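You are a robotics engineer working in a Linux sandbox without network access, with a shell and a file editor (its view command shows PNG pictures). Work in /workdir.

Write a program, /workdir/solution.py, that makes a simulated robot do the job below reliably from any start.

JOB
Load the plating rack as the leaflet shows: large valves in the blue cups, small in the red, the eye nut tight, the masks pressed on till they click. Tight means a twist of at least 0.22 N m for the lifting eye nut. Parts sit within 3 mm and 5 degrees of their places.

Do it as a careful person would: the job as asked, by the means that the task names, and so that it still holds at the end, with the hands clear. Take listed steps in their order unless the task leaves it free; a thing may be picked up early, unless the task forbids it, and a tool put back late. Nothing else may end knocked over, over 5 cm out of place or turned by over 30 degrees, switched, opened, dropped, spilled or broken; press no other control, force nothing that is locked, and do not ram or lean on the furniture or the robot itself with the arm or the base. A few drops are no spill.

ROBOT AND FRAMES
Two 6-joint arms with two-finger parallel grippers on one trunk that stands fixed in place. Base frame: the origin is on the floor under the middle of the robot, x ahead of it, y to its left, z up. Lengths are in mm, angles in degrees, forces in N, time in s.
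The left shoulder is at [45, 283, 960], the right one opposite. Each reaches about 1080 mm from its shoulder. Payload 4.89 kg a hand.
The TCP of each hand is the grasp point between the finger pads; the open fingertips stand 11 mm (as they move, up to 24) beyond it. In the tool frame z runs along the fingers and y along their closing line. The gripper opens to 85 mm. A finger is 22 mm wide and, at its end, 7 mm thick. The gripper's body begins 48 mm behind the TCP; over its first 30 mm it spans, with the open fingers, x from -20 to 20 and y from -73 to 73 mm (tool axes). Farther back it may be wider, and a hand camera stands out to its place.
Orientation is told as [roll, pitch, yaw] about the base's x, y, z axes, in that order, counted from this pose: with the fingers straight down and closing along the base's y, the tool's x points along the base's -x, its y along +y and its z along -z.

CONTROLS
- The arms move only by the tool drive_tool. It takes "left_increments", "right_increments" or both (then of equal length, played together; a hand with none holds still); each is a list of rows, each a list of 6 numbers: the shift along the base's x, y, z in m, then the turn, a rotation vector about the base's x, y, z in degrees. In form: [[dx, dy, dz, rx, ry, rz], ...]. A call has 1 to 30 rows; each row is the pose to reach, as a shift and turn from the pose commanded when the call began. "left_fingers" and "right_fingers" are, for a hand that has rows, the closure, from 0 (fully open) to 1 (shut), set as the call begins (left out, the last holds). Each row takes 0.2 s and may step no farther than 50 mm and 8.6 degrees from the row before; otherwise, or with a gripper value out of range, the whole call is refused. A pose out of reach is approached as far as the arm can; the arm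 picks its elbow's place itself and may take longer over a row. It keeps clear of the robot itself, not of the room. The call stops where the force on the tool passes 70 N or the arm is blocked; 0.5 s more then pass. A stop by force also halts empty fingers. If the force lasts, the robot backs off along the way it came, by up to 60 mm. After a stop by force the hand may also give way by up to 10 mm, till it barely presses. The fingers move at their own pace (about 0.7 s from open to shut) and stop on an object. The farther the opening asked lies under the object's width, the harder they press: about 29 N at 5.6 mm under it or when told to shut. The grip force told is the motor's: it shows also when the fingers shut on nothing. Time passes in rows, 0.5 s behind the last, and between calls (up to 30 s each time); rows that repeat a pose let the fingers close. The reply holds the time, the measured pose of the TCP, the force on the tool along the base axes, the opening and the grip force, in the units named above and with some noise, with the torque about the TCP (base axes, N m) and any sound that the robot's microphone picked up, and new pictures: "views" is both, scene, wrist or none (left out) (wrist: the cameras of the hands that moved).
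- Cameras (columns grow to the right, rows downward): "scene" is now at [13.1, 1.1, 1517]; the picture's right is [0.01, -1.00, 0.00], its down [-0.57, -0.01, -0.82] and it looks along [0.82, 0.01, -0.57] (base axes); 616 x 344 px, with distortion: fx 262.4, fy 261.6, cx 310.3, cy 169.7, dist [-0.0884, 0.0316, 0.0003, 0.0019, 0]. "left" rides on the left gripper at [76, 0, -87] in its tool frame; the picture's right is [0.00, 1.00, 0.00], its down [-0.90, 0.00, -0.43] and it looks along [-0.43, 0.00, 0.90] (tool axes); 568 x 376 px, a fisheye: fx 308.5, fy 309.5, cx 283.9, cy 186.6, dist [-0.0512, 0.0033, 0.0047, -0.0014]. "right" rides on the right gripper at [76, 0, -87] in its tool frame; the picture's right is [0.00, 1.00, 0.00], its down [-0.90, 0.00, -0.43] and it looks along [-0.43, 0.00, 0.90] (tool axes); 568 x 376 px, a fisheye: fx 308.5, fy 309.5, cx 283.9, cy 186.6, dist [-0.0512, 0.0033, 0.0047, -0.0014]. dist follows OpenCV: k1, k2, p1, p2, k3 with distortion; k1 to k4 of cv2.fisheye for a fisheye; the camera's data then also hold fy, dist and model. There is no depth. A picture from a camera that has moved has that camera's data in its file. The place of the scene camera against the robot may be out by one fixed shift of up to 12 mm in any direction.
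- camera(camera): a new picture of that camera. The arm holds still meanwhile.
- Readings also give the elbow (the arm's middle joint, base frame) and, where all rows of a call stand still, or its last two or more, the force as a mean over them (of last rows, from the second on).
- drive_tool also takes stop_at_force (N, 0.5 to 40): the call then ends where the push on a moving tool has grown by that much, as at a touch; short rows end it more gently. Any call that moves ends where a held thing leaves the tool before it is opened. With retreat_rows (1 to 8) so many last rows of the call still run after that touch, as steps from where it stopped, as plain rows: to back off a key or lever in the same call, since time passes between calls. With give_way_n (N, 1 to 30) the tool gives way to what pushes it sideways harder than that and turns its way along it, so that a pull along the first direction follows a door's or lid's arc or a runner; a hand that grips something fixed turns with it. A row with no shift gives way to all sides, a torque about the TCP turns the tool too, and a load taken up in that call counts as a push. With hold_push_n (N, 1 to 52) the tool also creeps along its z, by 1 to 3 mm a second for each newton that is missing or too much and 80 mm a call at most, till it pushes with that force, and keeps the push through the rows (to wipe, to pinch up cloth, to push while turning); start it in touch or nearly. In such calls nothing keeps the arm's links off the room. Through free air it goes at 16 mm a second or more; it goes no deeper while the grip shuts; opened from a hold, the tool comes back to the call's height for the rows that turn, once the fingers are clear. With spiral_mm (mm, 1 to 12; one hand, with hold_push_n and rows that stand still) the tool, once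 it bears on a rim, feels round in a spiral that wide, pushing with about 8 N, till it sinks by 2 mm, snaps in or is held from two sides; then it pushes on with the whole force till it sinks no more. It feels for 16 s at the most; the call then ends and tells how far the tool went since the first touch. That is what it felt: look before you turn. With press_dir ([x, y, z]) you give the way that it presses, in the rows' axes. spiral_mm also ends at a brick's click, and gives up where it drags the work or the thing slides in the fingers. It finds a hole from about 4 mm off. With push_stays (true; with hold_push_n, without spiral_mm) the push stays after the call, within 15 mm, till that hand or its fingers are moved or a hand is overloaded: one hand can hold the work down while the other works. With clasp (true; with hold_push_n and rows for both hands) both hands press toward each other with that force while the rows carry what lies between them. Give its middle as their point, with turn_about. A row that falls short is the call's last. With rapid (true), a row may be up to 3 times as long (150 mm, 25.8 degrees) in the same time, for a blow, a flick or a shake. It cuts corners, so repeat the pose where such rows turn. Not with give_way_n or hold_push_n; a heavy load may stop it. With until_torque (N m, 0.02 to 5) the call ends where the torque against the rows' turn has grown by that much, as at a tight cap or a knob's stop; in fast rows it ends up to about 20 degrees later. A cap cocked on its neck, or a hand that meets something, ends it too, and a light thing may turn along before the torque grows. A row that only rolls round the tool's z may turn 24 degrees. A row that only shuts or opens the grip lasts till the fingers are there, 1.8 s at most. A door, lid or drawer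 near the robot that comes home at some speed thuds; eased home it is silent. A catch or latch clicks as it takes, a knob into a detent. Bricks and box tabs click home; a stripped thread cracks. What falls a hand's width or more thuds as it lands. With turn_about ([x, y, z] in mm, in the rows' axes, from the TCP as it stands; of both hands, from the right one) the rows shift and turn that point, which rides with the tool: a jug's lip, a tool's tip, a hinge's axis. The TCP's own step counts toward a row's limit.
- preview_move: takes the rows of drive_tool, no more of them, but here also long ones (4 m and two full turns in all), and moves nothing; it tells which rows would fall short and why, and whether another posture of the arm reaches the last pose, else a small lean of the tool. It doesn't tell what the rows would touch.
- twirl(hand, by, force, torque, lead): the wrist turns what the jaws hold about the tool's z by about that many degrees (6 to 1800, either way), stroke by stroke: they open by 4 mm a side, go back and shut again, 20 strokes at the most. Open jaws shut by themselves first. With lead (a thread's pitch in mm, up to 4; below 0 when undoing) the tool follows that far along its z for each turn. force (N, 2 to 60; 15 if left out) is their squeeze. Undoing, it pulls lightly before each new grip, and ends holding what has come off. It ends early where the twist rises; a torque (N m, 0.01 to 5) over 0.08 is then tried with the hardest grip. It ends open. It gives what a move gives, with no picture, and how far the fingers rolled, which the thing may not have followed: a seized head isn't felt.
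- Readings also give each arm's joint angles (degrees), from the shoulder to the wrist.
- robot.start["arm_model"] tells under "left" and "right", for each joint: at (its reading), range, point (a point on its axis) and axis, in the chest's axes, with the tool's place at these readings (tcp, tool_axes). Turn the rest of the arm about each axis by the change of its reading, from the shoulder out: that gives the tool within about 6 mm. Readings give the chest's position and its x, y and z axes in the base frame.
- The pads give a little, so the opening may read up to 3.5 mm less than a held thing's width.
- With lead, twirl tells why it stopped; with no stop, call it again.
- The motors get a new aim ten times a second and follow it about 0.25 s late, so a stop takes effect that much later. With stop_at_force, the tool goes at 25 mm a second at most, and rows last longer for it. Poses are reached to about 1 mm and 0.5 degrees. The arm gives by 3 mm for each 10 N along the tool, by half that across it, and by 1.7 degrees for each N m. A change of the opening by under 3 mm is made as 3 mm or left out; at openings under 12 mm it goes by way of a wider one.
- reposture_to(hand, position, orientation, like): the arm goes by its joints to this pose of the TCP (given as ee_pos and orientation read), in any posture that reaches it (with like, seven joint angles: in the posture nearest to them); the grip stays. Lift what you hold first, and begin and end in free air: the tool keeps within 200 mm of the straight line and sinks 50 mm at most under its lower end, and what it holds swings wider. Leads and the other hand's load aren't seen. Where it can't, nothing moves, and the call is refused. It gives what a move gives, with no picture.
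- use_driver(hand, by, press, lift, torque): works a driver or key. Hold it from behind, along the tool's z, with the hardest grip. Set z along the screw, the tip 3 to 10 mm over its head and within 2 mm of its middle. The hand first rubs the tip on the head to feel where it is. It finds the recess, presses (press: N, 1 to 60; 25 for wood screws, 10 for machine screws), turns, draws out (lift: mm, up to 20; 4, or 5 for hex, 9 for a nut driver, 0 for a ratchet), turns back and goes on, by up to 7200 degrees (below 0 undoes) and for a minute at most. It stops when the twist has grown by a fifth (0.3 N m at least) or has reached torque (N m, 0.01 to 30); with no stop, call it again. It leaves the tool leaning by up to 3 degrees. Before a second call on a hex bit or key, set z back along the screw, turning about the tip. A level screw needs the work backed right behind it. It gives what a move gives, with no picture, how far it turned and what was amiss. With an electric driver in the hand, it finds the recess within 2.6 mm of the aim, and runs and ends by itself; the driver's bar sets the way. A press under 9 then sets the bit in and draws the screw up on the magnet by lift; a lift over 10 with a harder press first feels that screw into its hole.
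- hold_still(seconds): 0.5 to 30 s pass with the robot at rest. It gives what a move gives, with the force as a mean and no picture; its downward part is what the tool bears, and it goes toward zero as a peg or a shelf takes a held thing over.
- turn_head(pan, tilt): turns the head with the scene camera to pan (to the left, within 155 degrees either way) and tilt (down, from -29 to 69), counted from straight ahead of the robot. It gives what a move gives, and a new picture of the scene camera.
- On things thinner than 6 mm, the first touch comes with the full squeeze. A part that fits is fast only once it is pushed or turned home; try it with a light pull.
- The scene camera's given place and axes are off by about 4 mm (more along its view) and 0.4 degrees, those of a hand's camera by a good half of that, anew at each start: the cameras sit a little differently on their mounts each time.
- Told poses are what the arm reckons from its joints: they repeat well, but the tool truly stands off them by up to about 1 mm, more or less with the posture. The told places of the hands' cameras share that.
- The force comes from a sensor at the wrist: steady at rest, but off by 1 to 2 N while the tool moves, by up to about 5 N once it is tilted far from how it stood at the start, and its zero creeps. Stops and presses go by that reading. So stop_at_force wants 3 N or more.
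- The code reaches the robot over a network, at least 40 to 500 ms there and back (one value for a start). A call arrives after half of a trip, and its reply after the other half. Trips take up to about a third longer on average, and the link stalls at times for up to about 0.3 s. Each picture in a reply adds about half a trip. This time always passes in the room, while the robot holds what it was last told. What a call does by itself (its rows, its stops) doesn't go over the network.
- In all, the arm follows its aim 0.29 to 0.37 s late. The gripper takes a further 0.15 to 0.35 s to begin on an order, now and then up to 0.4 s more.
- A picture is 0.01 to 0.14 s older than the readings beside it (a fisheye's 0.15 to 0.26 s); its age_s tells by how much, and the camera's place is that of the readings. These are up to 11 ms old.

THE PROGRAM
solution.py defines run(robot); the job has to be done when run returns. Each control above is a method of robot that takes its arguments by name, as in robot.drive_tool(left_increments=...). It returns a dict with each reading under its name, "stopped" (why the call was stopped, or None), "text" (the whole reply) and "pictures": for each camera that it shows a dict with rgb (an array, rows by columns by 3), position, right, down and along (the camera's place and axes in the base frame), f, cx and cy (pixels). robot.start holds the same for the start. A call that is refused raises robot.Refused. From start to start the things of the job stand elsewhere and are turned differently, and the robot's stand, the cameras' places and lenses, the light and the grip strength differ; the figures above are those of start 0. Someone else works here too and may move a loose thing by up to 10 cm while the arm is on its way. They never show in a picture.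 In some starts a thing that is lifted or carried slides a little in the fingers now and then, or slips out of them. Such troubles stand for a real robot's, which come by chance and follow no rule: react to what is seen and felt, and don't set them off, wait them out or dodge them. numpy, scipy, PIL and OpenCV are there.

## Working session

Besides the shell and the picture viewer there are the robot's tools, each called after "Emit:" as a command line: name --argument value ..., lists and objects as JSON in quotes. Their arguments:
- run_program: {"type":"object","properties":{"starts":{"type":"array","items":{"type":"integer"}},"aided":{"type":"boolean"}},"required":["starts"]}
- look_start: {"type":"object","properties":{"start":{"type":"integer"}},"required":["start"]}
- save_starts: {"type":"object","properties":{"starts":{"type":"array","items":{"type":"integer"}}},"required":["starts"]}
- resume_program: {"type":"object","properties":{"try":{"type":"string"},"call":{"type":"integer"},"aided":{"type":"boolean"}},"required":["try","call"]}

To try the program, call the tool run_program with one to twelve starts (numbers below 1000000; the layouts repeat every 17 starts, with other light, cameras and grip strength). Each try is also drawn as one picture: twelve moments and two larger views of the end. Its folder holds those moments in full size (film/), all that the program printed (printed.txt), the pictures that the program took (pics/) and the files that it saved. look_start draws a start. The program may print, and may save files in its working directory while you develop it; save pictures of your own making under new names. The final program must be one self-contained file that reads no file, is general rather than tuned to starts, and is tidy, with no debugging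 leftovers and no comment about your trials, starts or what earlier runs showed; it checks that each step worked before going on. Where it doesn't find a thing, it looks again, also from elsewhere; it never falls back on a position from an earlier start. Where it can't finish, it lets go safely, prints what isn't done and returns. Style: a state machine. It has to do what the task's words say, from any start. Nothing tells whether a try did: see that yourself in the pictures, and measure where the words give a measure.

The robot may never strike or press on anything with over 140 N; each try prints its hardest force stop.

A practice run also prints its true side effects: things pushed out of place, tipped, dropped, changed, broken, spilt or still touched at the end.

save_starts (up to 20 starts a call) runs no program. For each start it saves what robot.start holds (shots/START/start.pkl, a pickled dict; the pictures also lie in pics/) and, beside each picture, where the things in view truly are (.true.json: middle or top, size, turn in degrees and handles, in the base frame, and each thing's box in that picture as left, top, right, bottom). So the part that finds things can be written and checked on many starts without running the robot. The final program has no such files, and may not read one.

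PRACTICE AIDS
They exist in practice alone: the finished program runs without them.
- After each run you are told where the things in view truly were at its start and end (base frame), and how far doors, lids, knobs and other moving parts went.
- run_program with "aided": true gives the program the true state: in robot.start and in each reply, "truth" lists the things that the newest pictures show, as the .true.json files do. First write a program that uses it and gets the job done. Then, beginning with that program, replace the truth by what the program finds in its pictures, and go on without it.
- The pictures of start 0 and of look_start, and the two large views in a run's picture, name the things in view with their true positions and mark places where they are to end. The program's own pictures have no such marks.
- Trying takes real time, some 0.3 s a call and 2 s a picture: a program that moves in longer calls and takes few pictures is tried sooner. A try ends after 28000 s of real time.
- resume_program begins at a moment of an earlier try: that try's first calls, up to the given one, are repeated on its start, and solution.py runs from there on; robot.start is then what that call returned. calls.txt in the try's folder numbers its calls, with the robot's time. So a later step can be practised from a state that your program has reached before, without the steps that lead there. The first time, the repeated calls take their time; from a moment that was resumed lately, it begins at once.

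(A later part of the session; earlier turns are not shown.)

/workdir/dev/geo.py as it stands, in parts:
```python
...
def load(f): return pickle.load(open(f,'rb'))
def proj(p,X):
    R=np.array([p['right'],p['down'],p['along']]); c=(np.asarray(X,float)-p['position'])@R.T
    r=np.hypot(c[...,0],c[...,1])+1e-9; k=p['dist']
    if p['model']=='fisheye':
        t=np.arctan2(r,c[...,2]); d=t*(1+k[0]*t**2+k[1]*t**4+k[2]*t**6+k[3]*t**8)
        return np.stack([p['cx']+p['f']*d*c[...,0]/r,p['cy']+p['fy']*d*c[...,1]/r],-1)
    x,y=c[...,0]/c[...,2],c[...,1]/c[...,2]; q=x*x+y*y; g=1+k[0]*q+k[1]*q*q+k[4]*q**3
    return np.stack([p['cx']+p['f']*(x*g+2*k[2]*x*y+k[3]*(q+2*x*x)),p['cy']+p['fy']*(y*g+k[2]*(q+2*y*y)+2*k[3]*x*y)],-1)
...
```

View /workdir/pics/a.png

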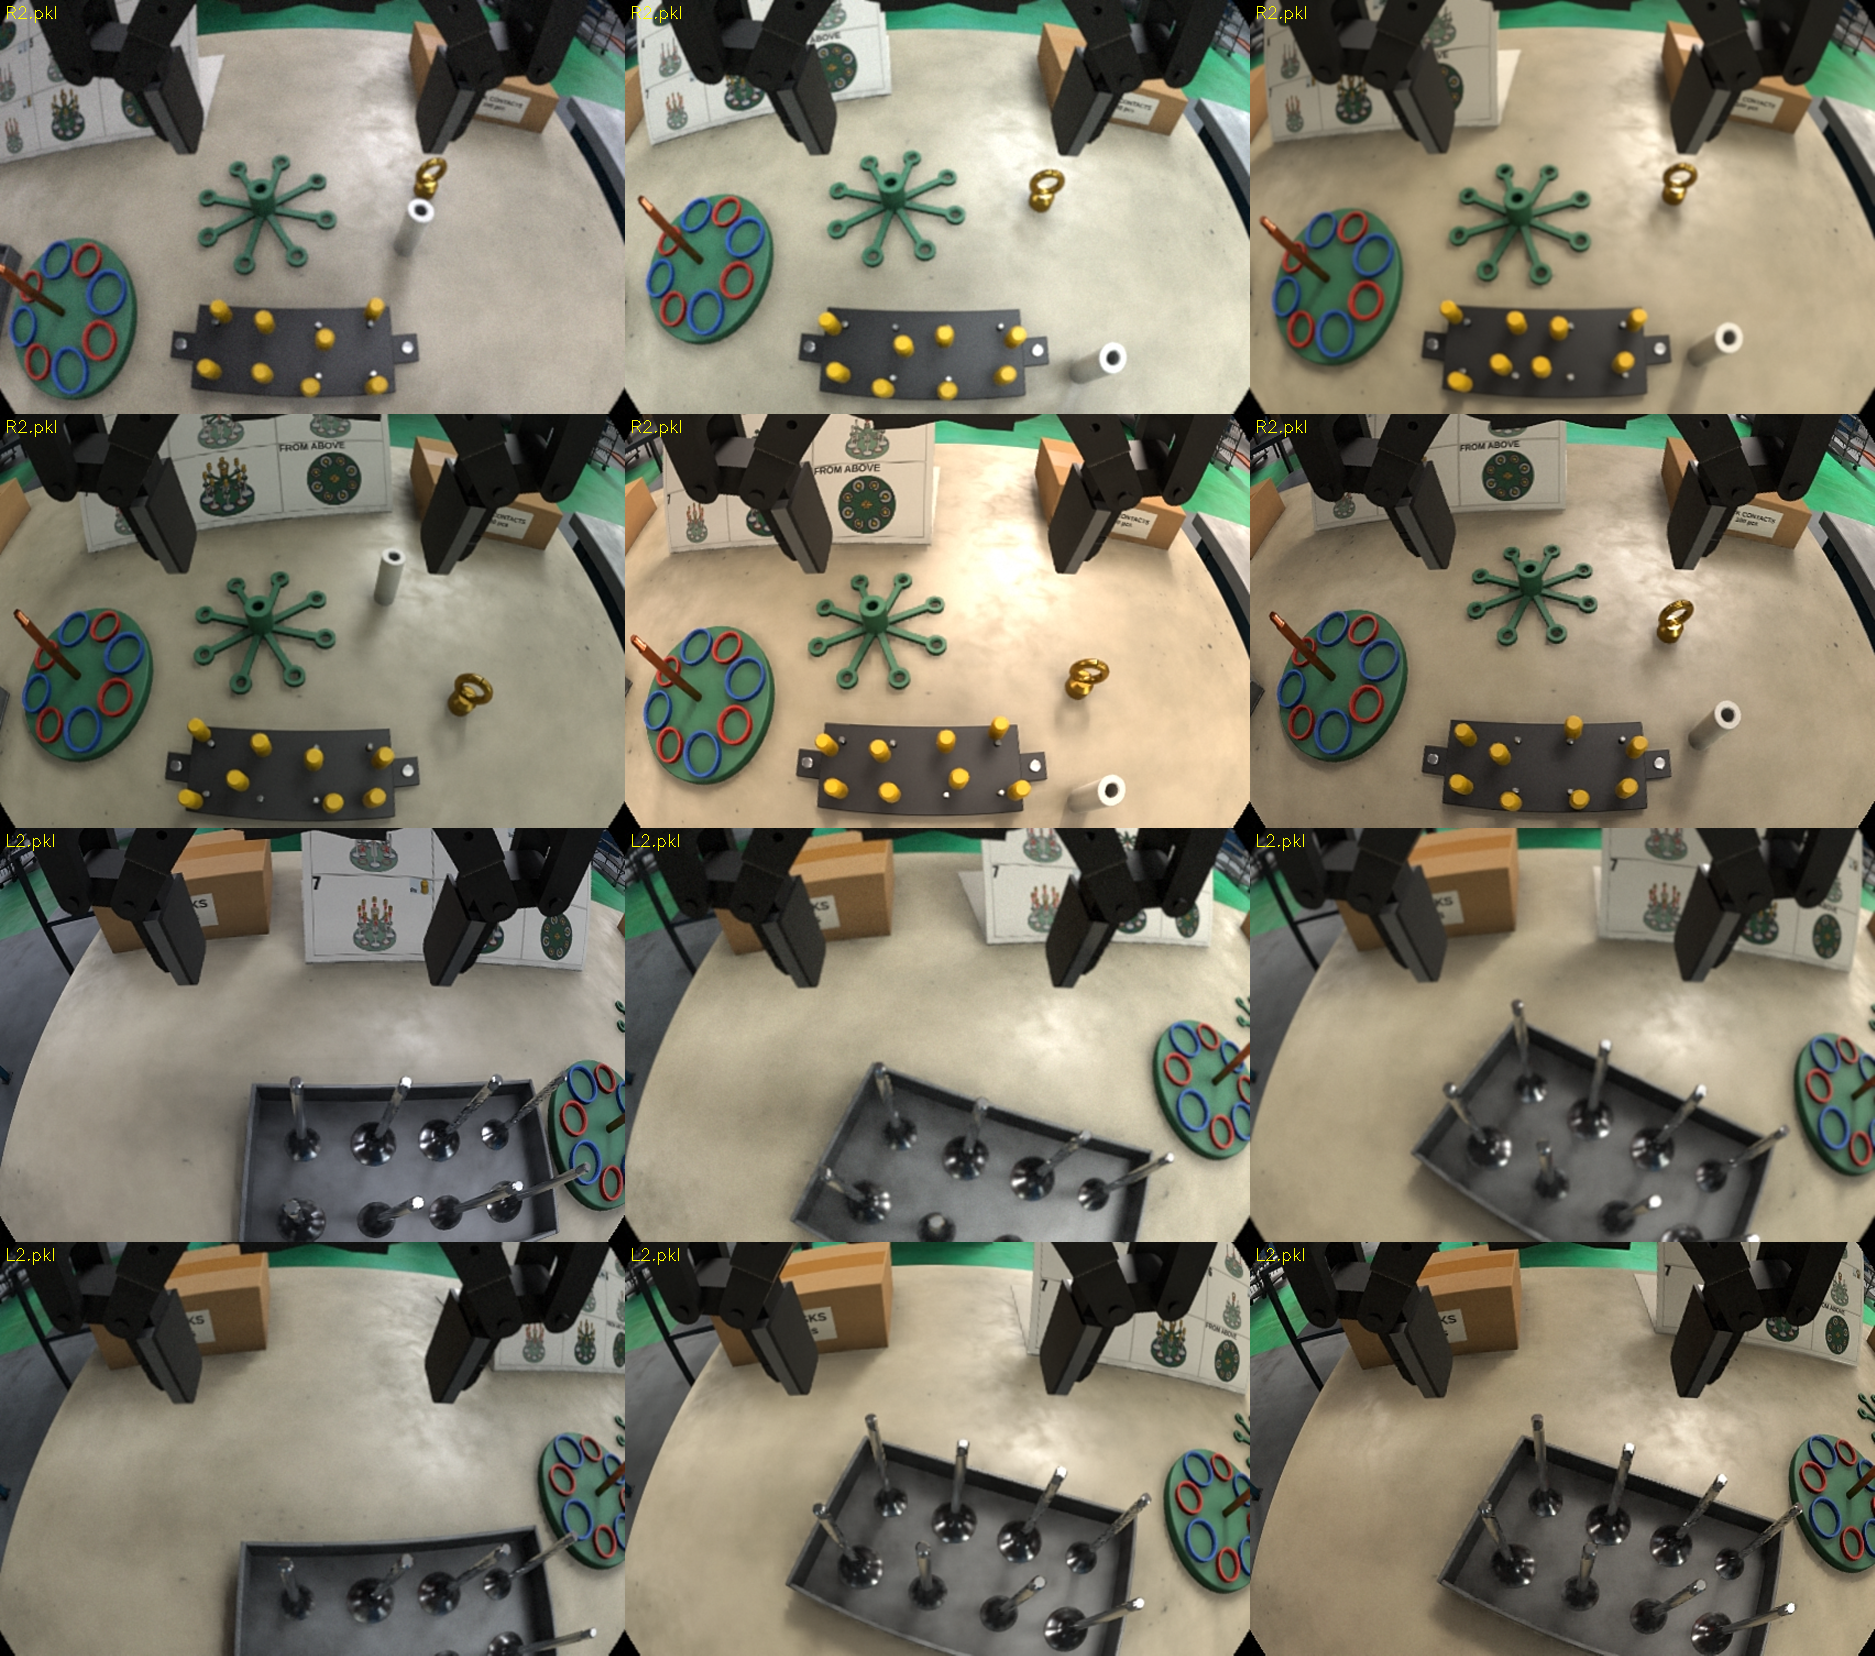

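```bash
cd /workdir; mkdir -p src; cat > src/10_view.py <<'E'
# ---------------------------------------------------------------- geometry

UP = np.array([0.0, 0.0, 1.0])
FINGERS_DOWN = np.diag([-1.0, 1.0, -1.0])


def turn(rotvec_deg):
    return Rotation.from_rotvec(np.radians(rotvec_deg)).as_matrix()


def rotvec(matrix):
    return np.degrees(Rotation.from_matrix(matrix).as_rotvec())


def unit(v):
    return v / (np.linalg.norm(v, axis=-1, keepdims=True) + 1e-12)


def heading(deg):
    return np.array([math.cos(math.radians(deg)), math.sin(math.radians(deg)), 0.0])


def bearing(v):
    return math.degrees(math.atan2(v[1], v[0]))


def wrap(deg, period=360.0):
    return (deg + period / 2) % period - period / 2


def flat_distance(a, b):
    return math.hypot(a[0] - b[0], a[1] - b[1])


def at_height(p, z):
    return np.array([p[0], p[1], z], float)


def attitude(yaw, tilt=0.0):
    """Tool axes with level jaws and the fingers leaning by tilt towards yaw."""
    return turn(yaw * UP) @ turn([0.0, -tilt, 0.0]) @ FINGERS_DOWN


class Pose:
    """A rigid placement: point p and axes R (columns)."""

    def __init__(self, p, R=None):
        self.p = np.array(p, float)
        self.R = np.eye(3) if R is None else R

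    def __matmul__(self, other):
        return Pose(self.place(other.p), self.R @ other.R)

    def place(self, local):
        return np.asarray(local, float) @ self.R.T + self.p

    def inverse(self):
        return Pose(-self.R.T @ self.p, self.R.T)

    def moved(self, step):
        """Shifted by step[:3] and turned about its own origin by step[3:], in base axes."""
        return Pose(self.p + step[:3], turn(step[3:]) @ self.R)

    def raised(self, dz):
        return Pose(self.p + dz * UP, self.R)

    @property
    def yaw(self):
        return bearing(self.R[:, 0])

    @property
    def lean(self):
        return math.degrees(math.acos(min(1.0, max(-1.0, self.R[2, 2]))))


# ---------------------------------------------------------------- pictures

RED = (1.0, -1.0, 0.0)
BLUE = (0.0, -1.0, 1.0)
GREEN = (-1.0, 1.0, 0.0)
YELLOW = (0.6, 0.4, -1.0)
BRIGHT = (0.33, 0.34, 0.33)
DARK = (-0.33, -0.34, -0.33)


class View:
    """A fisheye picture of a hand camera; mount corrects the camera's told place."""

    def __init__(self, picture, mount, tool=None):
        self.rgb = np.asarray(picture["rgb"], np.float32)
        self.focal = np.array([picture["f"], picture["fy"]])
        self.centre = np.array([picture["cx"], picture["cy"]])
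        self.dist = np.asarray(picture["dist"], float)
        axes = np.array([picture["right"], picture["down"], picture["along"]], float).T
        self.told = Pose(picture["position"], Rotation.from_matrix(axes).as_matrix())
        self.tool = tool
        self.set_mount(mount)

    def set_mount(self, mount):
        self.camera = self.told @ Pose(mount[:3], turn(mount[3:]))

    def stretch(self, angle):
        q, k = angle * angle, self.dist
        return 1 + q * (k[0] + q * (k[1] + q * (k[2] + q * k[3])))

    def project(self, points):
        c = (points - self.camera.p) @ self.camera.R
        off_axis = np.hypot(c[..., 0], c[..., 1]) + 1e-9
        angle = np.arctan2(off_axis, c[..., 2])
        return self.centre + self.focal * c[..., :2] * (angle * self.stretch(angle) / off_axis)[..., None]

    def on_plane(self, pixels, z):
        """Where the rays through these pixels meet the level plane at z."""
        xy = (np.asarray(pixels, float) - self.centre) / self.focal
        radius = np.linalg.norm(xy, axis=-1) + 1e-9
        angle = radius
        for _ in range(8):
            angle = radius / self.stretch(angle)
        rays = np.concatenate([xy * (np.sin(angle) / radius)[..., None], np.cos(angle)[..., None]], -1)
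        rays = rays @ self.camera.R.T
        return self.camera.p + rays * ((z - self.camera.p[2]) / rays[..., 2])[..., None]

    def shows(self, pixels, margin=4):
        size = np.array(self.rgb.shape[1::-1])
        return np.all((pixels > margin) & (pixels < size - 1 - margin), -1)

    def sample(self, pixels):
        grid = np.asarray(pixels, np.float32)
        return cv2.remap(self.rgb, grid[..., 0], grid[..., 1], cv2.INTER_LINEAR,
                         borderMode=cv2.BORDER_REPLICATE)


# ---------------------------------------------------------------- outlines

class Edges:
    """Points on a part's outline, each with its tangent, the way out of the part, and the
    colour in which the part exceeds its background there (zero where either may)."""

    def __init__(self, points, along, out, colour):
        self.points, self.along, self.out = points, along, out
        self.colour = np.broadcast_to(np.zeros(3) if colour is None else colour, points.shape)

    @staticmethod
    def join(pieces):
        return Edges(*(np.concatenate([getattr(piece, name) for piece in pieces])
                       for name in ("points", "along", "out", "colour")))

    def only(self, keep):
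        return Edges(self.points[keep], self.along[keep], self.out[keep], self.colour[keep])


def rim(eye, centre, radius, colour, wall=None, bore=False, count=32):
    """A level circle. With wall True or False, only where its wall does or doesn't face the eye."""
    angles = (np.arange(count) + 0.5) * 2 * np.pi / count
    radial = np.stack([np.cos(angles), np.sin(angles), np.zeros(count)], 1)
    edges = Edges(np.asarray(centre) + radius * radial, np.cross(UP, radial),
                  -radial if bore else radial, colour)
    if wall is None:
        return edges
    return edges.only((np.sum(edges.out * (eye - edges.points), 1) > 0) == wall)


def flanks(eye, centre, radius, height, colour, count=8):
    """The two straight sides of an upright cylinder, as the eye sees them."""
    towards = at_height(eye - np.asarray(centre), 0.0)
    spread = math.degrees(math.acos(min(1.0, radius / (np.linalg.norm(towards) + 1e-9))))
    out = np.repeat([heading(bearing(towards) + side * spread) for side in (1, -1)], count, 0)
    rise = np.tile((np.arange(count) + 0.5) * height / count, 2)[:, None] * UP
    edges = Edges(np.asarray(centre) + radius * out + rise, np.tile(UP, (2 * count, 1)), out, colour)
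    return edges.only(np.full(2 * count, spread > 30))


def cylinder(eye, centre, radius, height, colour, bore=False, count=32):
    """The silhouette of an upright cylinder, or of a shallow bore, seen from above."""
    top = np.asarray(centre) + height * UP
    return Edges.join([rim(eye, top, radius, colour, False, bore, count),
                       rim(eye, centre, radius, colour, True, bore, count)])


def behind(eye, points, centre, radius, height):
    """Which points an upright cylinder hides from the eye."""
    sight = eye - points
    rise = np.where(np.abs(sight[:, 2]) < 1e-6, 1e-6, sight[:, 2])
    ends = np.clip((centre[2] + np.array([[0.0], [height]]) - points[:, 2]) / rise, 0, 1)
    offset = np.asarray(centre[:2]) - points[:, :2]
    nearest = np.sum(offset * sight[:, :2], 1) / (np.sum(sight[:, :2] ** 2, 1) + 1e-9)
    nearest = np.clip(nearest, ends.min(0), ends.max(0))
    passes = np.linalg.norm(nearest[:, None] * sight[:, :2] - offset, axis=1) < radius
    return passes & (ends.max(0) > ends.min(0))


# ---------------------------------------------------------------- fitting outlines to pictures

class Match:
    """The edges of a picture that lie nearest to an outline, within reach pixels of it."""

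    STEP = 0.5

    def __init__(self, view, outline, pose, reach):
        edges = outline(pose.inverse().place(view.camera.p))
        edges = edges.only(view.shows(view.project(pose.place(edges.points))))
        self.view, self.points = view, edges.points
        pixels = view.project(pose.place(edges.points))
        along = unit(view.project(pose.place(edges.points + 0.1 * edges.along)) - pixels)
        out = view.project(pose.place(edges.points + 0.1 * edges.out)) - pixels
        normal = along[:, ::-1] * [1, -1]
        self.normal = normal * np.sign(np.sum(normal * out, 1, keepdims=True))
        self.pixels, self.strength = pixels, np.zeros(len(pixels))
        if len(pixels):
            self.search(edges.colour, along, reach)

    def search(self, colour, along, reach):
        steps = np.arange(-reach - 2, reach + 2.01, self.STEP)
        line = self.pixels[:, None] + steps[None, :, None] * self.normal[:, None]
        profile = sum(self.view.sample(line + side * along[:, None]) for side in (-1, 0, 1)) / 3
        slope = -gaussian_filter1d(profile, 1.3, axis=1, order=1) / self.STEP
        drop = np.where(colour.any(1)[:, None], np.einsum("nsc,nc->ns", slope, colour),
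                        np.linalg.norm(slope, axis=2) / math.sqrt(3))
        peak = (drop[:, 1:-1] >= drop[:, :-2]) & (drop[:, 1:-1] > drop[:, 2:])
        nearness = np.exp(-0.5 * (steps[1:-1] / reach) ** 2) * (np.abs(steps[1:-1]) <= reach)
        merit = np.maximum(drop[:, 1:-1], 0) * peak * nearness
        rows, best = np.arange(len(drop)), merit.argmax(1) + 1
        before, top, after = (drop[rows, best + k] for k in (-1, 0, 1))
        fine = np.clip(0.5 * (before - after) / np.minimum(before - 2 * top + after, -1e-6), -0.5, 0.5)
        self.pixels = self.pixels + (steps[best] + fine * self.STEP)[:, None] * self.normal
        self.strength = np.where(merit.max(1) > 0, top, 0.0)

    @property
    def weight(self):
        return np.clip((self.strength - 1.5) / 4.5, 0, 1)

    def misfit(self, pose):
        return np.sum((self.view.project(pose.place(self.points)) - self.pixels) * self.normal, 1)


def solve(residuals, weights, start, spread, tolerance):
    """Robust Gauss-Newton; each unknown is drawn to zero within its spread (0: it stays)."""
    free = np.flatnonzero(spread)
    x = np.array(start, float)
    prior = np.diag((0.5 / np.asarray(spread, float)[free]) ** 2)
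    for _ in range(3):
        r = residuals(x)
        slopes = np.stack([(residuals(x + 0.01 * np.eye(len(x))[k]) - r) / 0.01 for k in free], 1)
        weighted = slopes.T * (weights / (1 + (r / tolerance) ** 2) ** 2)
        x[free] -= np.linalg.solve(weighted @ slopes + prior, weighted @ r + prior @ x[free])
    return x


def agreement(matches, pose):
    """The share of an outline that lies on edges of the pictures."""
    good = np.concatenate([m.weight * np.exp(-(m.misfit(pose) / 0.9) ** 2) for m in matches])
    return good.sum() / max(len(good), 20)


def fit(views, outline, pose, spread, reaches=(5, 3, 2, 2)):
    """Moves a pose till its outline lies on the pictures' edges; gives the pose and its agreement."""
    step, matches = np.zeros(6), []
    for reach in reaches:
        matches = [Match(view, outline, pose.moved(step), reach) for view in views]
        step = solve(lambda x: np.concatenate([m.misfit(pose.moved(x)) for m in matches]),
                     np.concatenate([m.weight for m in matches]), step, spread, reach / 2)
    return pose.moved(step), agreement(matches, pose.moved(step))

E
cat > src/00_head.py <<'E'
import math

import cv2
import numpy as np
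from scipy.ndimage import gaussian_filter1d
from scipy.spatial.transform import Rotation

E
cat > dev/lib.py <<'E'
import glob,pickle,json,sys
for _f in sorted(glob.glob('/workdir/src/[0-3]*.py')): exec(compile(open(_f).read(),_f,'exec'))
np.set_printoptions(precision=2,suppress=True,linewidth=200)
CAM_IN_TOOL=Pose([76,0,-87],np.array([[0,1,0],[-0.9035,0,-0.4286],[-0.4286,0,0.9035]]).T)
def lv(f,mount=np.zeros(6)):
    if f.endswith('.pkl'):
        d=pickle.load(open(f,'rb')); v=View(d['pic'],mount); v.truth=d.get('truth'); v.read=d['read']
    else:
        p=json.load(open(f[:-4]+'.json')); p['rgb']=cv2.imread(f)[:,:,::-1]; v=View(p,mount)
    v.tool=v.told@CAM_IN_TOOL.inverse(); v.name=f
    return v
def draw(v,items,crop=None,sc=4,pad=15):
    """items: list of (outline,pose)"""
    pts=[];ms=[]
    for o,p in items:
        m=Match(v,o,p,2); ms.append((m,v.project(p.place(m.points)),m.misfit(p)))
    allp=np.concatenate([m[1] for m in ms]) if ms else np.zeros((0,2))
    H,W=v.rgb.shape[:2]
    if crop is None and len(allp):
        x0,y0=np.maximum(allp.min(0)-pad,0).astype(int); x1,y1=np.minimum(allp.max(0)+pad,[W,H]).astype(int)
    else: x0,y0,x1,y1=crop or (0,0,W,H)
    im=cv2.resize(np.clip(v.rgb[y0:y1,x0:x1],0,255).astype(np.uint8),None,fx=sc,fy=sc,interpolation=cv2.INTER_CUBIC)[:,:,::-1].copy()
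    for m,px,r in ms:
        for q,w,e in zip(px,m.weight,r):
            c=(0,255,0) if w>.5 and abs(e)<.7 else (255,0,255)
            cv2.circle(im,tuple(int(round(a*16)) for a in (q-[x0,y0]+.5)*sc-.5),16,c,-1,cv2.LINE_AA,4)
    return im[::-1,::-1].copy()
def sheet(ims,out='/workdir/pics/a.png',width=1800):
    rows=[[]];w=0
    for i in ims:
        if w+i.shape[1]>width and rows[-1]: rows.append([]);w=0
        rows[-1].append(i);w+=i.shape[1]
    R=[]
    for r in rows:
        H=max(i.shape[0] for i in r); x=np.hstack([cv2.copyMakeBorder(i,0,H-i.shape[0],0,2,0) for i in r]); R.append(x)
    W=max(x.shape[1] for x in R)
    cv2.imwrite(out,np.vstack([cv2.copyMakeBorder(x,0,2,0,W-x.shape[1],0) for x in R]))
E
cat > dev/cal1.py <<'E'
exec(open('/workdir/dev/lib.py').read())
from scipy.optimize import least_squares
R='runs/004_start0/'
views=[lv(R+n+'.pkl') for n in 'a6 b0 b1 b2 c0 c1 c2'.split()]
def foot(g):
    Rc,z0,h,bo,bi,ro,ri,Rf,ptop,pr,psh,pr2=g
    def o(eye):
        P=[]
        for k in range(8):
            c=Rc*heading(45*k)+z0*UP; col=BLUE if k%2==0 else RED
            a,b=(bo,bi) if k%2==0 else (ro,ri)
            P+=[cylinder(eye,c,a,h,col),cylinder(eye,c,b,h,col,True)]
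        P.append(cylinder(eye,[0,0,0],Rf,z0,GREEN,count=96))
        P+=[flanks(eye,[0,0,z0+5],pr,psh-z0-8,RED,16),flanks(eye,[0,0,psh+2],pr2,ptop-psh-4,RED,4),rim(eye,[0,0,ptop],pr2,RED,False,count=16)]
        return Edges.join(P)
    return o
g=np.array([60,10,5,22,19.2,18,15.2,85,117,5,103,4.])
pose=Pose([678,-2,740],turn(21.5*UP))
for v in views:
    p,q=fit([v],foot(g),pose,[9,9,9,0,0,9],(8,5,3,2,2)); print(p.p,p.yaw,q)
mount=np.zeros(6); st=np.zeros(6)
for it,reach in enumerate([6,4,3,2,2,2]):
    ms=[Match(v,foot(g),pose.moved(st),reach) for v in views]
    eyes=[pose.moved(st).inverse().place(v.camera.p) for v in views]
    base=[foot(g)(e) for e in eyes]
    keep=[v.shows(v.project(pose.moved(st).place(b.points))) for v,b in zip(views,base)]
    D=[]
    for e,b,k in zip(eyes,base,keep):
        d=[]
        for j in range(len(g)):
            n=foot(g+1e-6*np.eye(len(g))[j])(e).points; d.append((n-b.points)[k]/1e-6)
        D.append(np.array(d))
    def res(x):
        out=[]
        for v,m,d in zip(views,ms,D):
            v.set_mount(x[6:12]); pts=m.points+np.tensordot(x[12:],d,1)
            out.append(np.sum((v.project(pose.moved(x[:6]).place(pts))-m.pixels)*m.normal,1))
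        return np.concatenate(out)
    w=np.concatenate([m.weight for m in ms])
    x=solve(res,w,np.r_[st,mount,np.zeros(len(g))],[9,9,9,0,0,9]+[9,9,9,1,1,1]+[1 if it>1 else 0]*len(g),reach/2)
    r=res(x); st,mount=x[:6],x[6:12]; g=g+x[12:]
    print(pose.moved(st).p,pose.moved(st).yaw,'mount',mount,'g',g,'mad',np.median(abs(r[w>.5])))
pose=pose.moved(st)
for v in views:
    p,q=fit([v],foot(g),pose,[9,9,9,0,0,9]); print(p.p-pose.p,round(p.yaw-pose.yaw,2),round(q,2))
sheet([draw(v,[(foot(g),pose)],sc=3.5) for v in (views[0],views[4])])
E
python3 dev/cal1.py
```

```text
[677.43  -1.16 740.92] 21.227134391557588 0.6466891492524499
[677.     1.11 741.17] 21.337147456362693 0.6449601366331453
[678.69   2.65 740.98] 21.282054710472885 0.6459089369690041
[679.4   -2.34 740.97] 21.25388450154158 0.6614888822561464
[677.02  -0.97 740.47] 21.122714041645942 0.5046482885499061
[677.52  -1.28 740.41] 21.25629544532687 0.5938230872948285
[677.02  -1.21 741.03] 21.294633783680347 0.5640855196537692
[679.16   0.12 741.87] 21.247474054984547 mount [ 0.33  3.35 -0.24  0.24  0.26  0.09] g [ 60.   10.    5.   22.   19.2  18.   15.2  85.  117.    5.  103.    4. ] mad 0.5856513520199575
[679.16   0.17 741.76] 21.27941961218233 mount [0.22 3.11 0.02 0.21 0.29 0.08] g [ 60.   10.    5.   22.   19.2  18.   15.2  85.  117.    5.  103.    4. ] mad 0.5449625204315885
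[679.13   0.17 739.54] 21.37637048041337 mount [-0.07  4.01 -4.07  0.2   0.37  0.01] g [ 61.08  12.87   5.85  22.32  19.01  18.24  14.99  85.74 116.61   4.86 102.96   3.73] mad 0.2631823761176293
[679.13   0.18 739.49] 21.331261180605285 mount [ 0.1   3.95 -4.27  0.17  0.32  0.04] g [ 61.09  12.97   5.91  22.36  19.01  18.29  14.99  85.78 117.06   4.87 102.97   3.96] mad 0.25324921358994346
[679.12   0.18 739.49] 21.316818674013973 mount [ 0.16  3.98 -4.38  0.17  0.31  0.05] g [ 61.11  13.01   5.93  22.37  19.02  18.3   15.    85.8  117.08   4.88 102.98   4.05] mad 0.2510941071978065
[679.12   0.18 739.5 ] 21.31194074588086 mount [ 0.19  3.99 -4.41  0.17  0.3   0.05] g [ 61.11  13.01   5.93  22.37  19.02  18.3   15.    85.81 117.06   4.88 102.99   4.09] mad 0.2494228934813474
[ 0.19  0.11 -0.1 ] -0.06 0.83
[ 0.07 -0.    0.14] 0.03 0.84
[-0.1   0.04  0.01] 0.04 0.85
[-0.03 -0.12 -0.21] -0.01 0.84
[-0.17  0.17  0.08] -0.05 0.74
[ 0.25 -0.1  -0.21] 0.02 0.75
[-0.15 -0.04  0.21] 0.0 0.73
```

View /workdir/pics/a.png

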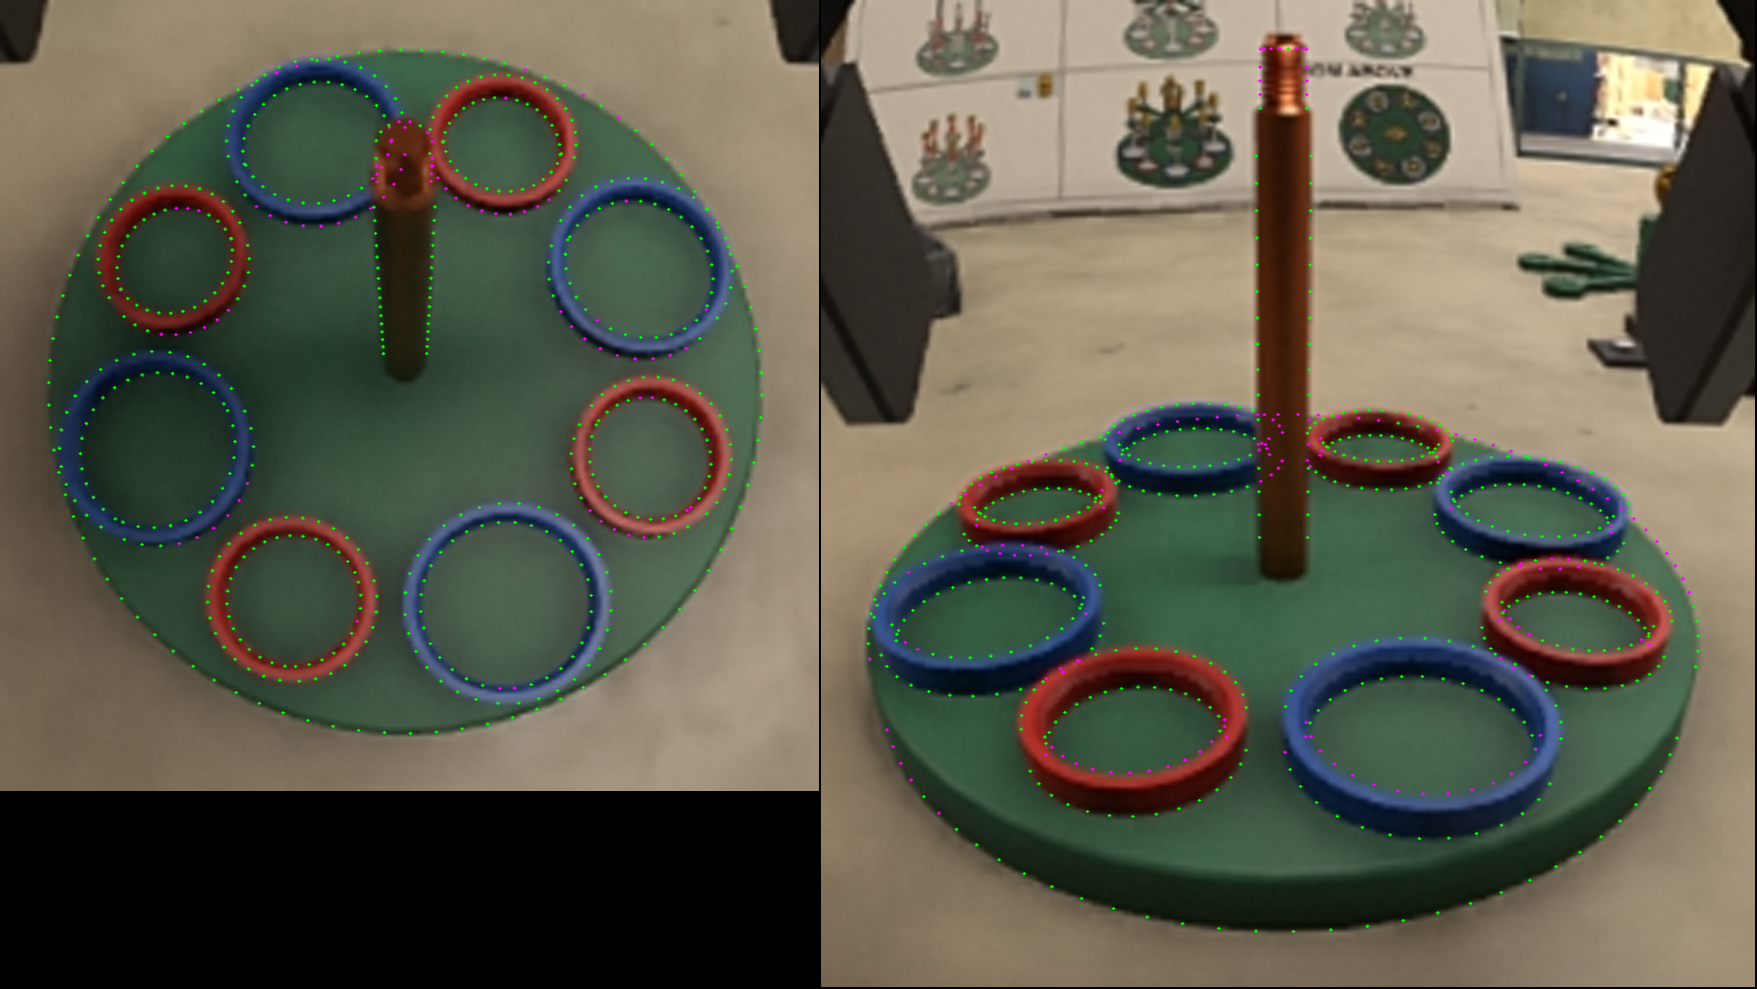

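```bash
cd /workdir; cat > dev/calib.py <<'E'
exec(open('/workdir/dev/lib.py').read())
def geofit(views,model,g,gs,pose,ps,mount=None,ms_=[0]*6,ks=[0]*4,reaches=(5,3,2,2,2,2),quiet=False):
    """joint fit of pose, mount, geometry g (spreads gs), intrinsics (f%,cx,cy,k1%)"""
    mount=np.zeros(6) if mount is None else np.array(mount,float); st=np.zeros(6); k=np.zeros(4); g=np.array(g,float)
    f0=[(v.focal.copy(),v.centre.copy(),v.dist.copy()) for v in views]
    def seti(x):
        for v,(f,c,d) in zip(views,f0):
            v.set_mount(x[6:12]); v.focal=f*(1+x[12]/100); v.centre=c+x[13:15]; v.dist=d+np.array([x[15]/100,0,0,0])
    seti(np.r_[st,mount,k])
    for it,reach in enumerate(reaches):
        P=pose.moved(st)
        ms=[Match(v,model(g),P,reach) for v in views]
        D=[]
        for v in views:
            e=P.inverse().place(v.camera.p); b=model(g)(e); kp=v.shows(v.project(P.place(b.points)))
            D.append(np.array([(model(g+1e-7*np.eye(len(g))[j])(e).points-b.points)[kp]/1e-7 for j in range(len(g))]))
        def res(x):
            seti(x)
            return np.concatenate([np.sum((v.project(pose.moved(x[:6]).place(m.points+np.tensordot(x[16:],d,1)))-m.pixels)*m.normal,1) for v,m,d in zip(views,ms,D)])
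        w=np.concatenate([m.weight for m in ms])
        x=solve(res,w,np.r_[st,mount,k,np.zeros(len(g))],list(ps)+list(ms_)+list(ks)+[s if it>0 else 0 for s in gs],reach/2)
        r=res(x); st,mount,k=x[:6],x[6:12],x[12:16]; g=g+x[16:]
    P=pose.moved(st)
    if not quiet: print(P.p,round(P.yaw,2),'mount',mount,'k',k,'g',g,'mad %.3f'%np.median(abs(r[w>.5])))
    return P,mount,g
def foot(g):
    Rc,z0,h,bo,bi,ro,ri,Rf,ptop,pr,psh,pr2=g
    def o(eye):
        P=[]
        for k in range(8):
            c=Rc*heading(45*k)+z0*UP; col=BLUE if k%2==0 else RED
            a,b=(bo,bi) if k%2==0 else (ro,ri)
            P+=[cylinder(eye,c,a,h,col),cylinder(eye,c,b,h,col,True)]
        P.append(cylinder(eye,[0,0,0],Rf,z0,None,count=96))
        P+=[flanks(eye,[0,0,z0+5],pr,psh-z0-8,None,16),flanks(eye,[0,0,psh+2],pr2,ptop-psh-4,RED,4),rim(eye,[0,0,ptop],pr2,RED,False,count=16)]
        return Edges.join(P)
    return o
GF=np.array([60,12,6,22,18.7,18,14.7,85,117,5,103,4.])
E
cat > dev/cal2.py <<'E'
exec(open('/workdir/dev/calib.py').read())
R='runs/004_start0/'
for gs,ks in [([0]+[1]*11,[0]*4),([0]+[1]*11,[3,3,3,3]),([1]*7+[0,0,1,1,1],[0]*4),([1]*7+[0,0,1,1,1],[3,3,3,3])]:
    views=[lv(R+n+'.pkl') for n in 'a6 b0 b1 b2 c0 c1 c2'.split()]
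    geofit(views,foot,GF,gs,Pose([679,0,740],turn(21.3*UP)),[9,9,9,0,0,9],None,[9,9,9,1,1,1],ks)
for ks in ([0]*4,[3,3,3,3]):
  for s in [1,2,3,5,8,12]:
    views=[lv(f'runs/005_start{s}/{n}.pkl') for n in 'L1 L2 L3 L4'.split()]
    t=[t for t in views[3].truth if 'foot' in t['name']][0]
    print(s,t['centre'],t['yaw']+112.5,end=' ')
    P,m,g=geofit(views,foot,GF,[0]*12,Pose(at_height(t['centre'],740),turn((t['yaw']+112.5)*UP)),[9,9,0,0,0,9],None,[9,9,9,1,1,1],ks,quiet=False)
E
python3 dev/cal2.py | sed 's/g \[ 60.   12.    6.   22.   18.7.*\]//'
```

```text
[679.13   0.17 738.91] 21.36 mount [0.01 2.8  0.91 0.14 0.34 0.02] k [0. 0. 0. 0.] g [ 60.    12.46   5.83  21.98  18.68  17.98  14.73  84.4  116.53   4.82 102.91   3.43] mad 0.254
[679.13   0.18 738.74] 21.35 mount [ 0.05  3.36 -0.05 -0.39  0.33  0.02] k [ 0.1  -0.02  3.63  2.75] g [ 60.    12.57   5.81  21.92  18.64  17.93  14.7   84.26 116.47   4.84 102.95   3.66] mad 0.258
[679.12   0.18 739.22] 21.37 mount [ 0.    3.2  -1.1   0.14  0.35  0.01] k [0. 0. 0. 0.] g [ 60.43  12.54   5.9   22.12  18.82  18.09  14.84  85.   117.     4.86 102.93   3.54] mad 0.252
[679.13   0.18 739.42] 21.37 mount [ 0.02  3.71 -0.48 -0.19  0.37  0.01] k [-0.67  0.12  2.39  2.42] g [ 60.51  12.43   5.88  22.1   18.8   18.08  14.83  85.   117.     4.87 102.96   3.63] mad 0.256
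1 [863.0, 8.0, 798.0] 26.5 [864.98   5.89 740.  ] 26.5 mount [-0.14  1.61  0.67  0.23  0.32  0.05] k [0. 0. 0. 0.]  mad 0.267
2 [921.0, 12.0, 798.0] 28.5 [922.09  11.24 740.  ] 28.03 mount [-0.93  2.16  1.09  0.03 -0.02  0.04] k [0. 0. 0. 0.]  mad 0.323
3 [900.0, 0.0, 798.0] 28.5 [903.48  -5.55 740.  ] 28.27 mount [-3.58  2.89  8.35  0.21 -0.33  0.21] k [0. 0. 0. 0.]  mad 0.349
5 [924.0, -1.0, 798.0] 27.5 [927.    -7.66 740.  ] 26.53 mount [-3.12  4.95  6.2   0.1  -0.34  0.45] k [0. 0. 0. 0.]  mad 0.375
8 [898.0, 2.0, 798.0] 23.5 [900.89   0.71 740.  ] 23.23 mount [-3.82 -0.31  4.28 -0.05  0.06 -0.32] k [0. 0. 0. 0.]  mad 0.292
12 [918.0, 0.0, 798.0] 20.5 [919.62  -1.27 740.  ] 20.74 mount [-1.89  0.63  0.22 -0.34  0.51  0.35] k [0. 0. 0. 0.]  mad 0.252
1 [863.0, 8.0, 798.0] 26.5 [864.24   6.2  740.  ] 26.56 mount [-0.18  1.13  0.05 -0.03  0.22 -0.05] k [ 0.12 -0.74  1.65 -0.12]  mad 0.259
2 [921.0, 12.0, 798.0] 28.5 [921.86  11.4  740.  ] 28.03 mount [-1.32  1.96  1.46  0.24 -0.17  0.09] k [-0.2  -1.29 -1.12 -0.03]  mad 0.321
3 [900.0, 0.0, 798.0] 28.5 [902.62  -6.43 740.  ] 28.27 mount [-6.54  2.91 11.15  0.45 -0.38  0.3 ] k [-1.21 -2.36 -0.73  0.06]  mad 0.357
5 [924.0, -1.0, 798.0] 27.5 [925.57  -8.53 740.  ] 26.57 mount [-6.69  4.64  8.92  0.1  -0.34  0.49] k [-1.2  -2.49  0.6  -0.07]  mad 0.368
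8 [898.0, 2.0, 798.0] 23.5 [900.06  -0.   740.  ] 23.23 mount [-5.74 -0.55  5.22  0.    0.02 -0.26] k [-0.42 -1.24 -0.05 -0.15]  mad 0.289
12 [918.0, 0.0, 798.0] 20.5 [919.73  -0.74 740.  ] 20.77 mount [-0.76  0.69 -0.6  -0.54  0.32  0.25] k [ 0.26 -0.41  1.24  0.05]  mad 0.247
```

```bash
cd /workdir; cat > dev/cal3.py <<'E'
exec(open('/workdir/dev/calib.py').read())
R='runs/003_start0/'
def spider(g):
    Rc,ro,ri,h,hr,hb,hh,w,ah=g
    def o(eye):
        P=[]
        for k in range(8):
            c=Rc*heading(45*k)
            e=cylinder(eye,c,ro,h,GREEN,count=20); P.append(e.only(e.out@heading(45*k)>-.7))
            P.append(cylinder(eye,c,ri,h,GREEN,True,count=12))
            for s in(1,-1):
                out=s*heading(45*k+90); pts=np.linspace(22,46,6)[:,None]*heading(45*k)+w*out
                pts=pts+ah*UP*((eye-pts)@out<0)[:,None]
                P.append(Edges(pts,np.tile(heading(45*k),(6,1)),np.tile(out,(6,1)),GREEN))
        P+=[rim(eye,hh*UP,hb,BRIGHT,bore=True,count=16),rim(eye,hh*UP,hr,None,count=32),flanks(eye,10*UP,hr,22,GREEN)]
        return Edges.join(P)
    return o
views=[lv(R+n+'.pkl') for n in 'parts0 masks0 spider0 sleeve0 nut0'.split()]
P=Pose([967,-179,740],turn(24.5*UP)); G=[60,8.5,4.5,6,12,5.5,34,3.3,5]
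P,m,g=geofit(views,spider,G,[0]*9,P,[9,9,0,0,0,9],None,[9,9,9,1,1,1],reaches=(8,6,4,3,2))
P,m,g=geofit(views,spider,G,[0]+[1]*8,P,[9,9,0,0,0,9],m,[9,9,9,1,1,1])
ims=[draw(views[2],[(spider(g),P)],sc=4)]
def sleeve(g):
    r,b,h=g
    return lambda eye: Edges.join([rim(eye,h*UP,r,None),rim(eye,h*UP,b,BRIGHT,bore=True,count=16),flanks(eye,[0,0,0],r,h,None),rim(eye,[0,0,0],r,None,True)])
P,_,g=geofit(views,sleeve,[11,5.5,58],[1,1,1],Pose([935,-350,740]),[9,9,0,0,0,0],m)
ims.append(draw(views[3],[(sleeve(g),P)],sc=6))
def mask(g):
    r,h,c=g
    return lambda eye: Edges.join([rim(eye,(h-c)*UP,r,YELLOW,False),flanks(eye,[0,0,0],r,h-c,YELLOW),rim(eye,[0,0,0],r,YELLOW,True)])
for xy in [(835,-155),(844,-204),(845,-242)]:
    P,_,g=geofit(views[:3],mask,[6.5,23,1],[1,1,0],Pose([*xy,748]),[9,9,2,0,0,0],m)
ims.append(draw(views[1],[(mask(g),P)],sc=8,pad=25))
for v in (views[2],views[3]):
    u=v.project(np.array([1075,-235,760.])).astype(int); ims.append(draw(v,[],crop=(u[0]-35,max(u[1]-35,0),u[0]+35,min(u[1]+35,376)),sc=8))
v=lv(R+'leaf1.pkl'); u=v.project(np.array([1075,-235,760.])).astype(int); ims.append(draw(v,[],crop=(u[0]-35,max(u[1]-35,0),u[0]+35,min(u[1]+35,376)),sc=8))
v=lv(R+'tray1.pkl'); u=v.project(np.array([956,262,790.])).astype(int); ims.append(draw(v,[],crop=(u[0]-70,u[1]-55,u[0]+90,u[1]+70),sc=5))
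sheet(ims)
E
python3 dev/cal3.py
```

```text
[ 961.19 -179.62  740.  ] 24.45 mount [ 2.99 -5.1  -7.86  0.09  0.06 -0.15] k [0. 0. 0. 0.] g [60.   8.5  4.5  6.  12.   5.5 34.   3.3  5. ] mad 0.419
[ 959.97 -169.01  740.  ] 24.42 mount [13.54 -7.12 -6.5   0.1   0.09 -0.12] k [0. 0. 0. 0.] g [60.    9.34  4.31  2.63 11.89  5.19 31.08  3.41  2.73] mad 0.242
[ 937.46 -351.88  740.  ] 0.0 mount [13.54 -7.12 -6.5   0.1   0.09 -0.12] k [0. 0. 0. 0.] g [11.82  5.13 56.1 ] mad 0.716
[ 827.83 -151.8   750.36] 0.0 mount [13.54 -7.12 -6.5   0.1   0.09 -0.12] k [0. 0. 0. 0.] g [ 5.4  22.69  1.  ] mad 0.376
[ 842.06 -203.54  747.98] 0.0 mount [13.54 -7.12 -6.5   0.1   0.09 -0.12] k [0. 0. 0. 0.] g [ 6.62 23.    1.  ] mad 0.069
[ 840.95 -235.64  749.71] 0.0 mount [13.54 -7.12 -6.5   0.1   0.09 -0.12] k [0. 0. 0. 0.] g [ 4.19 22.93  1.  ] mad 0.500
```

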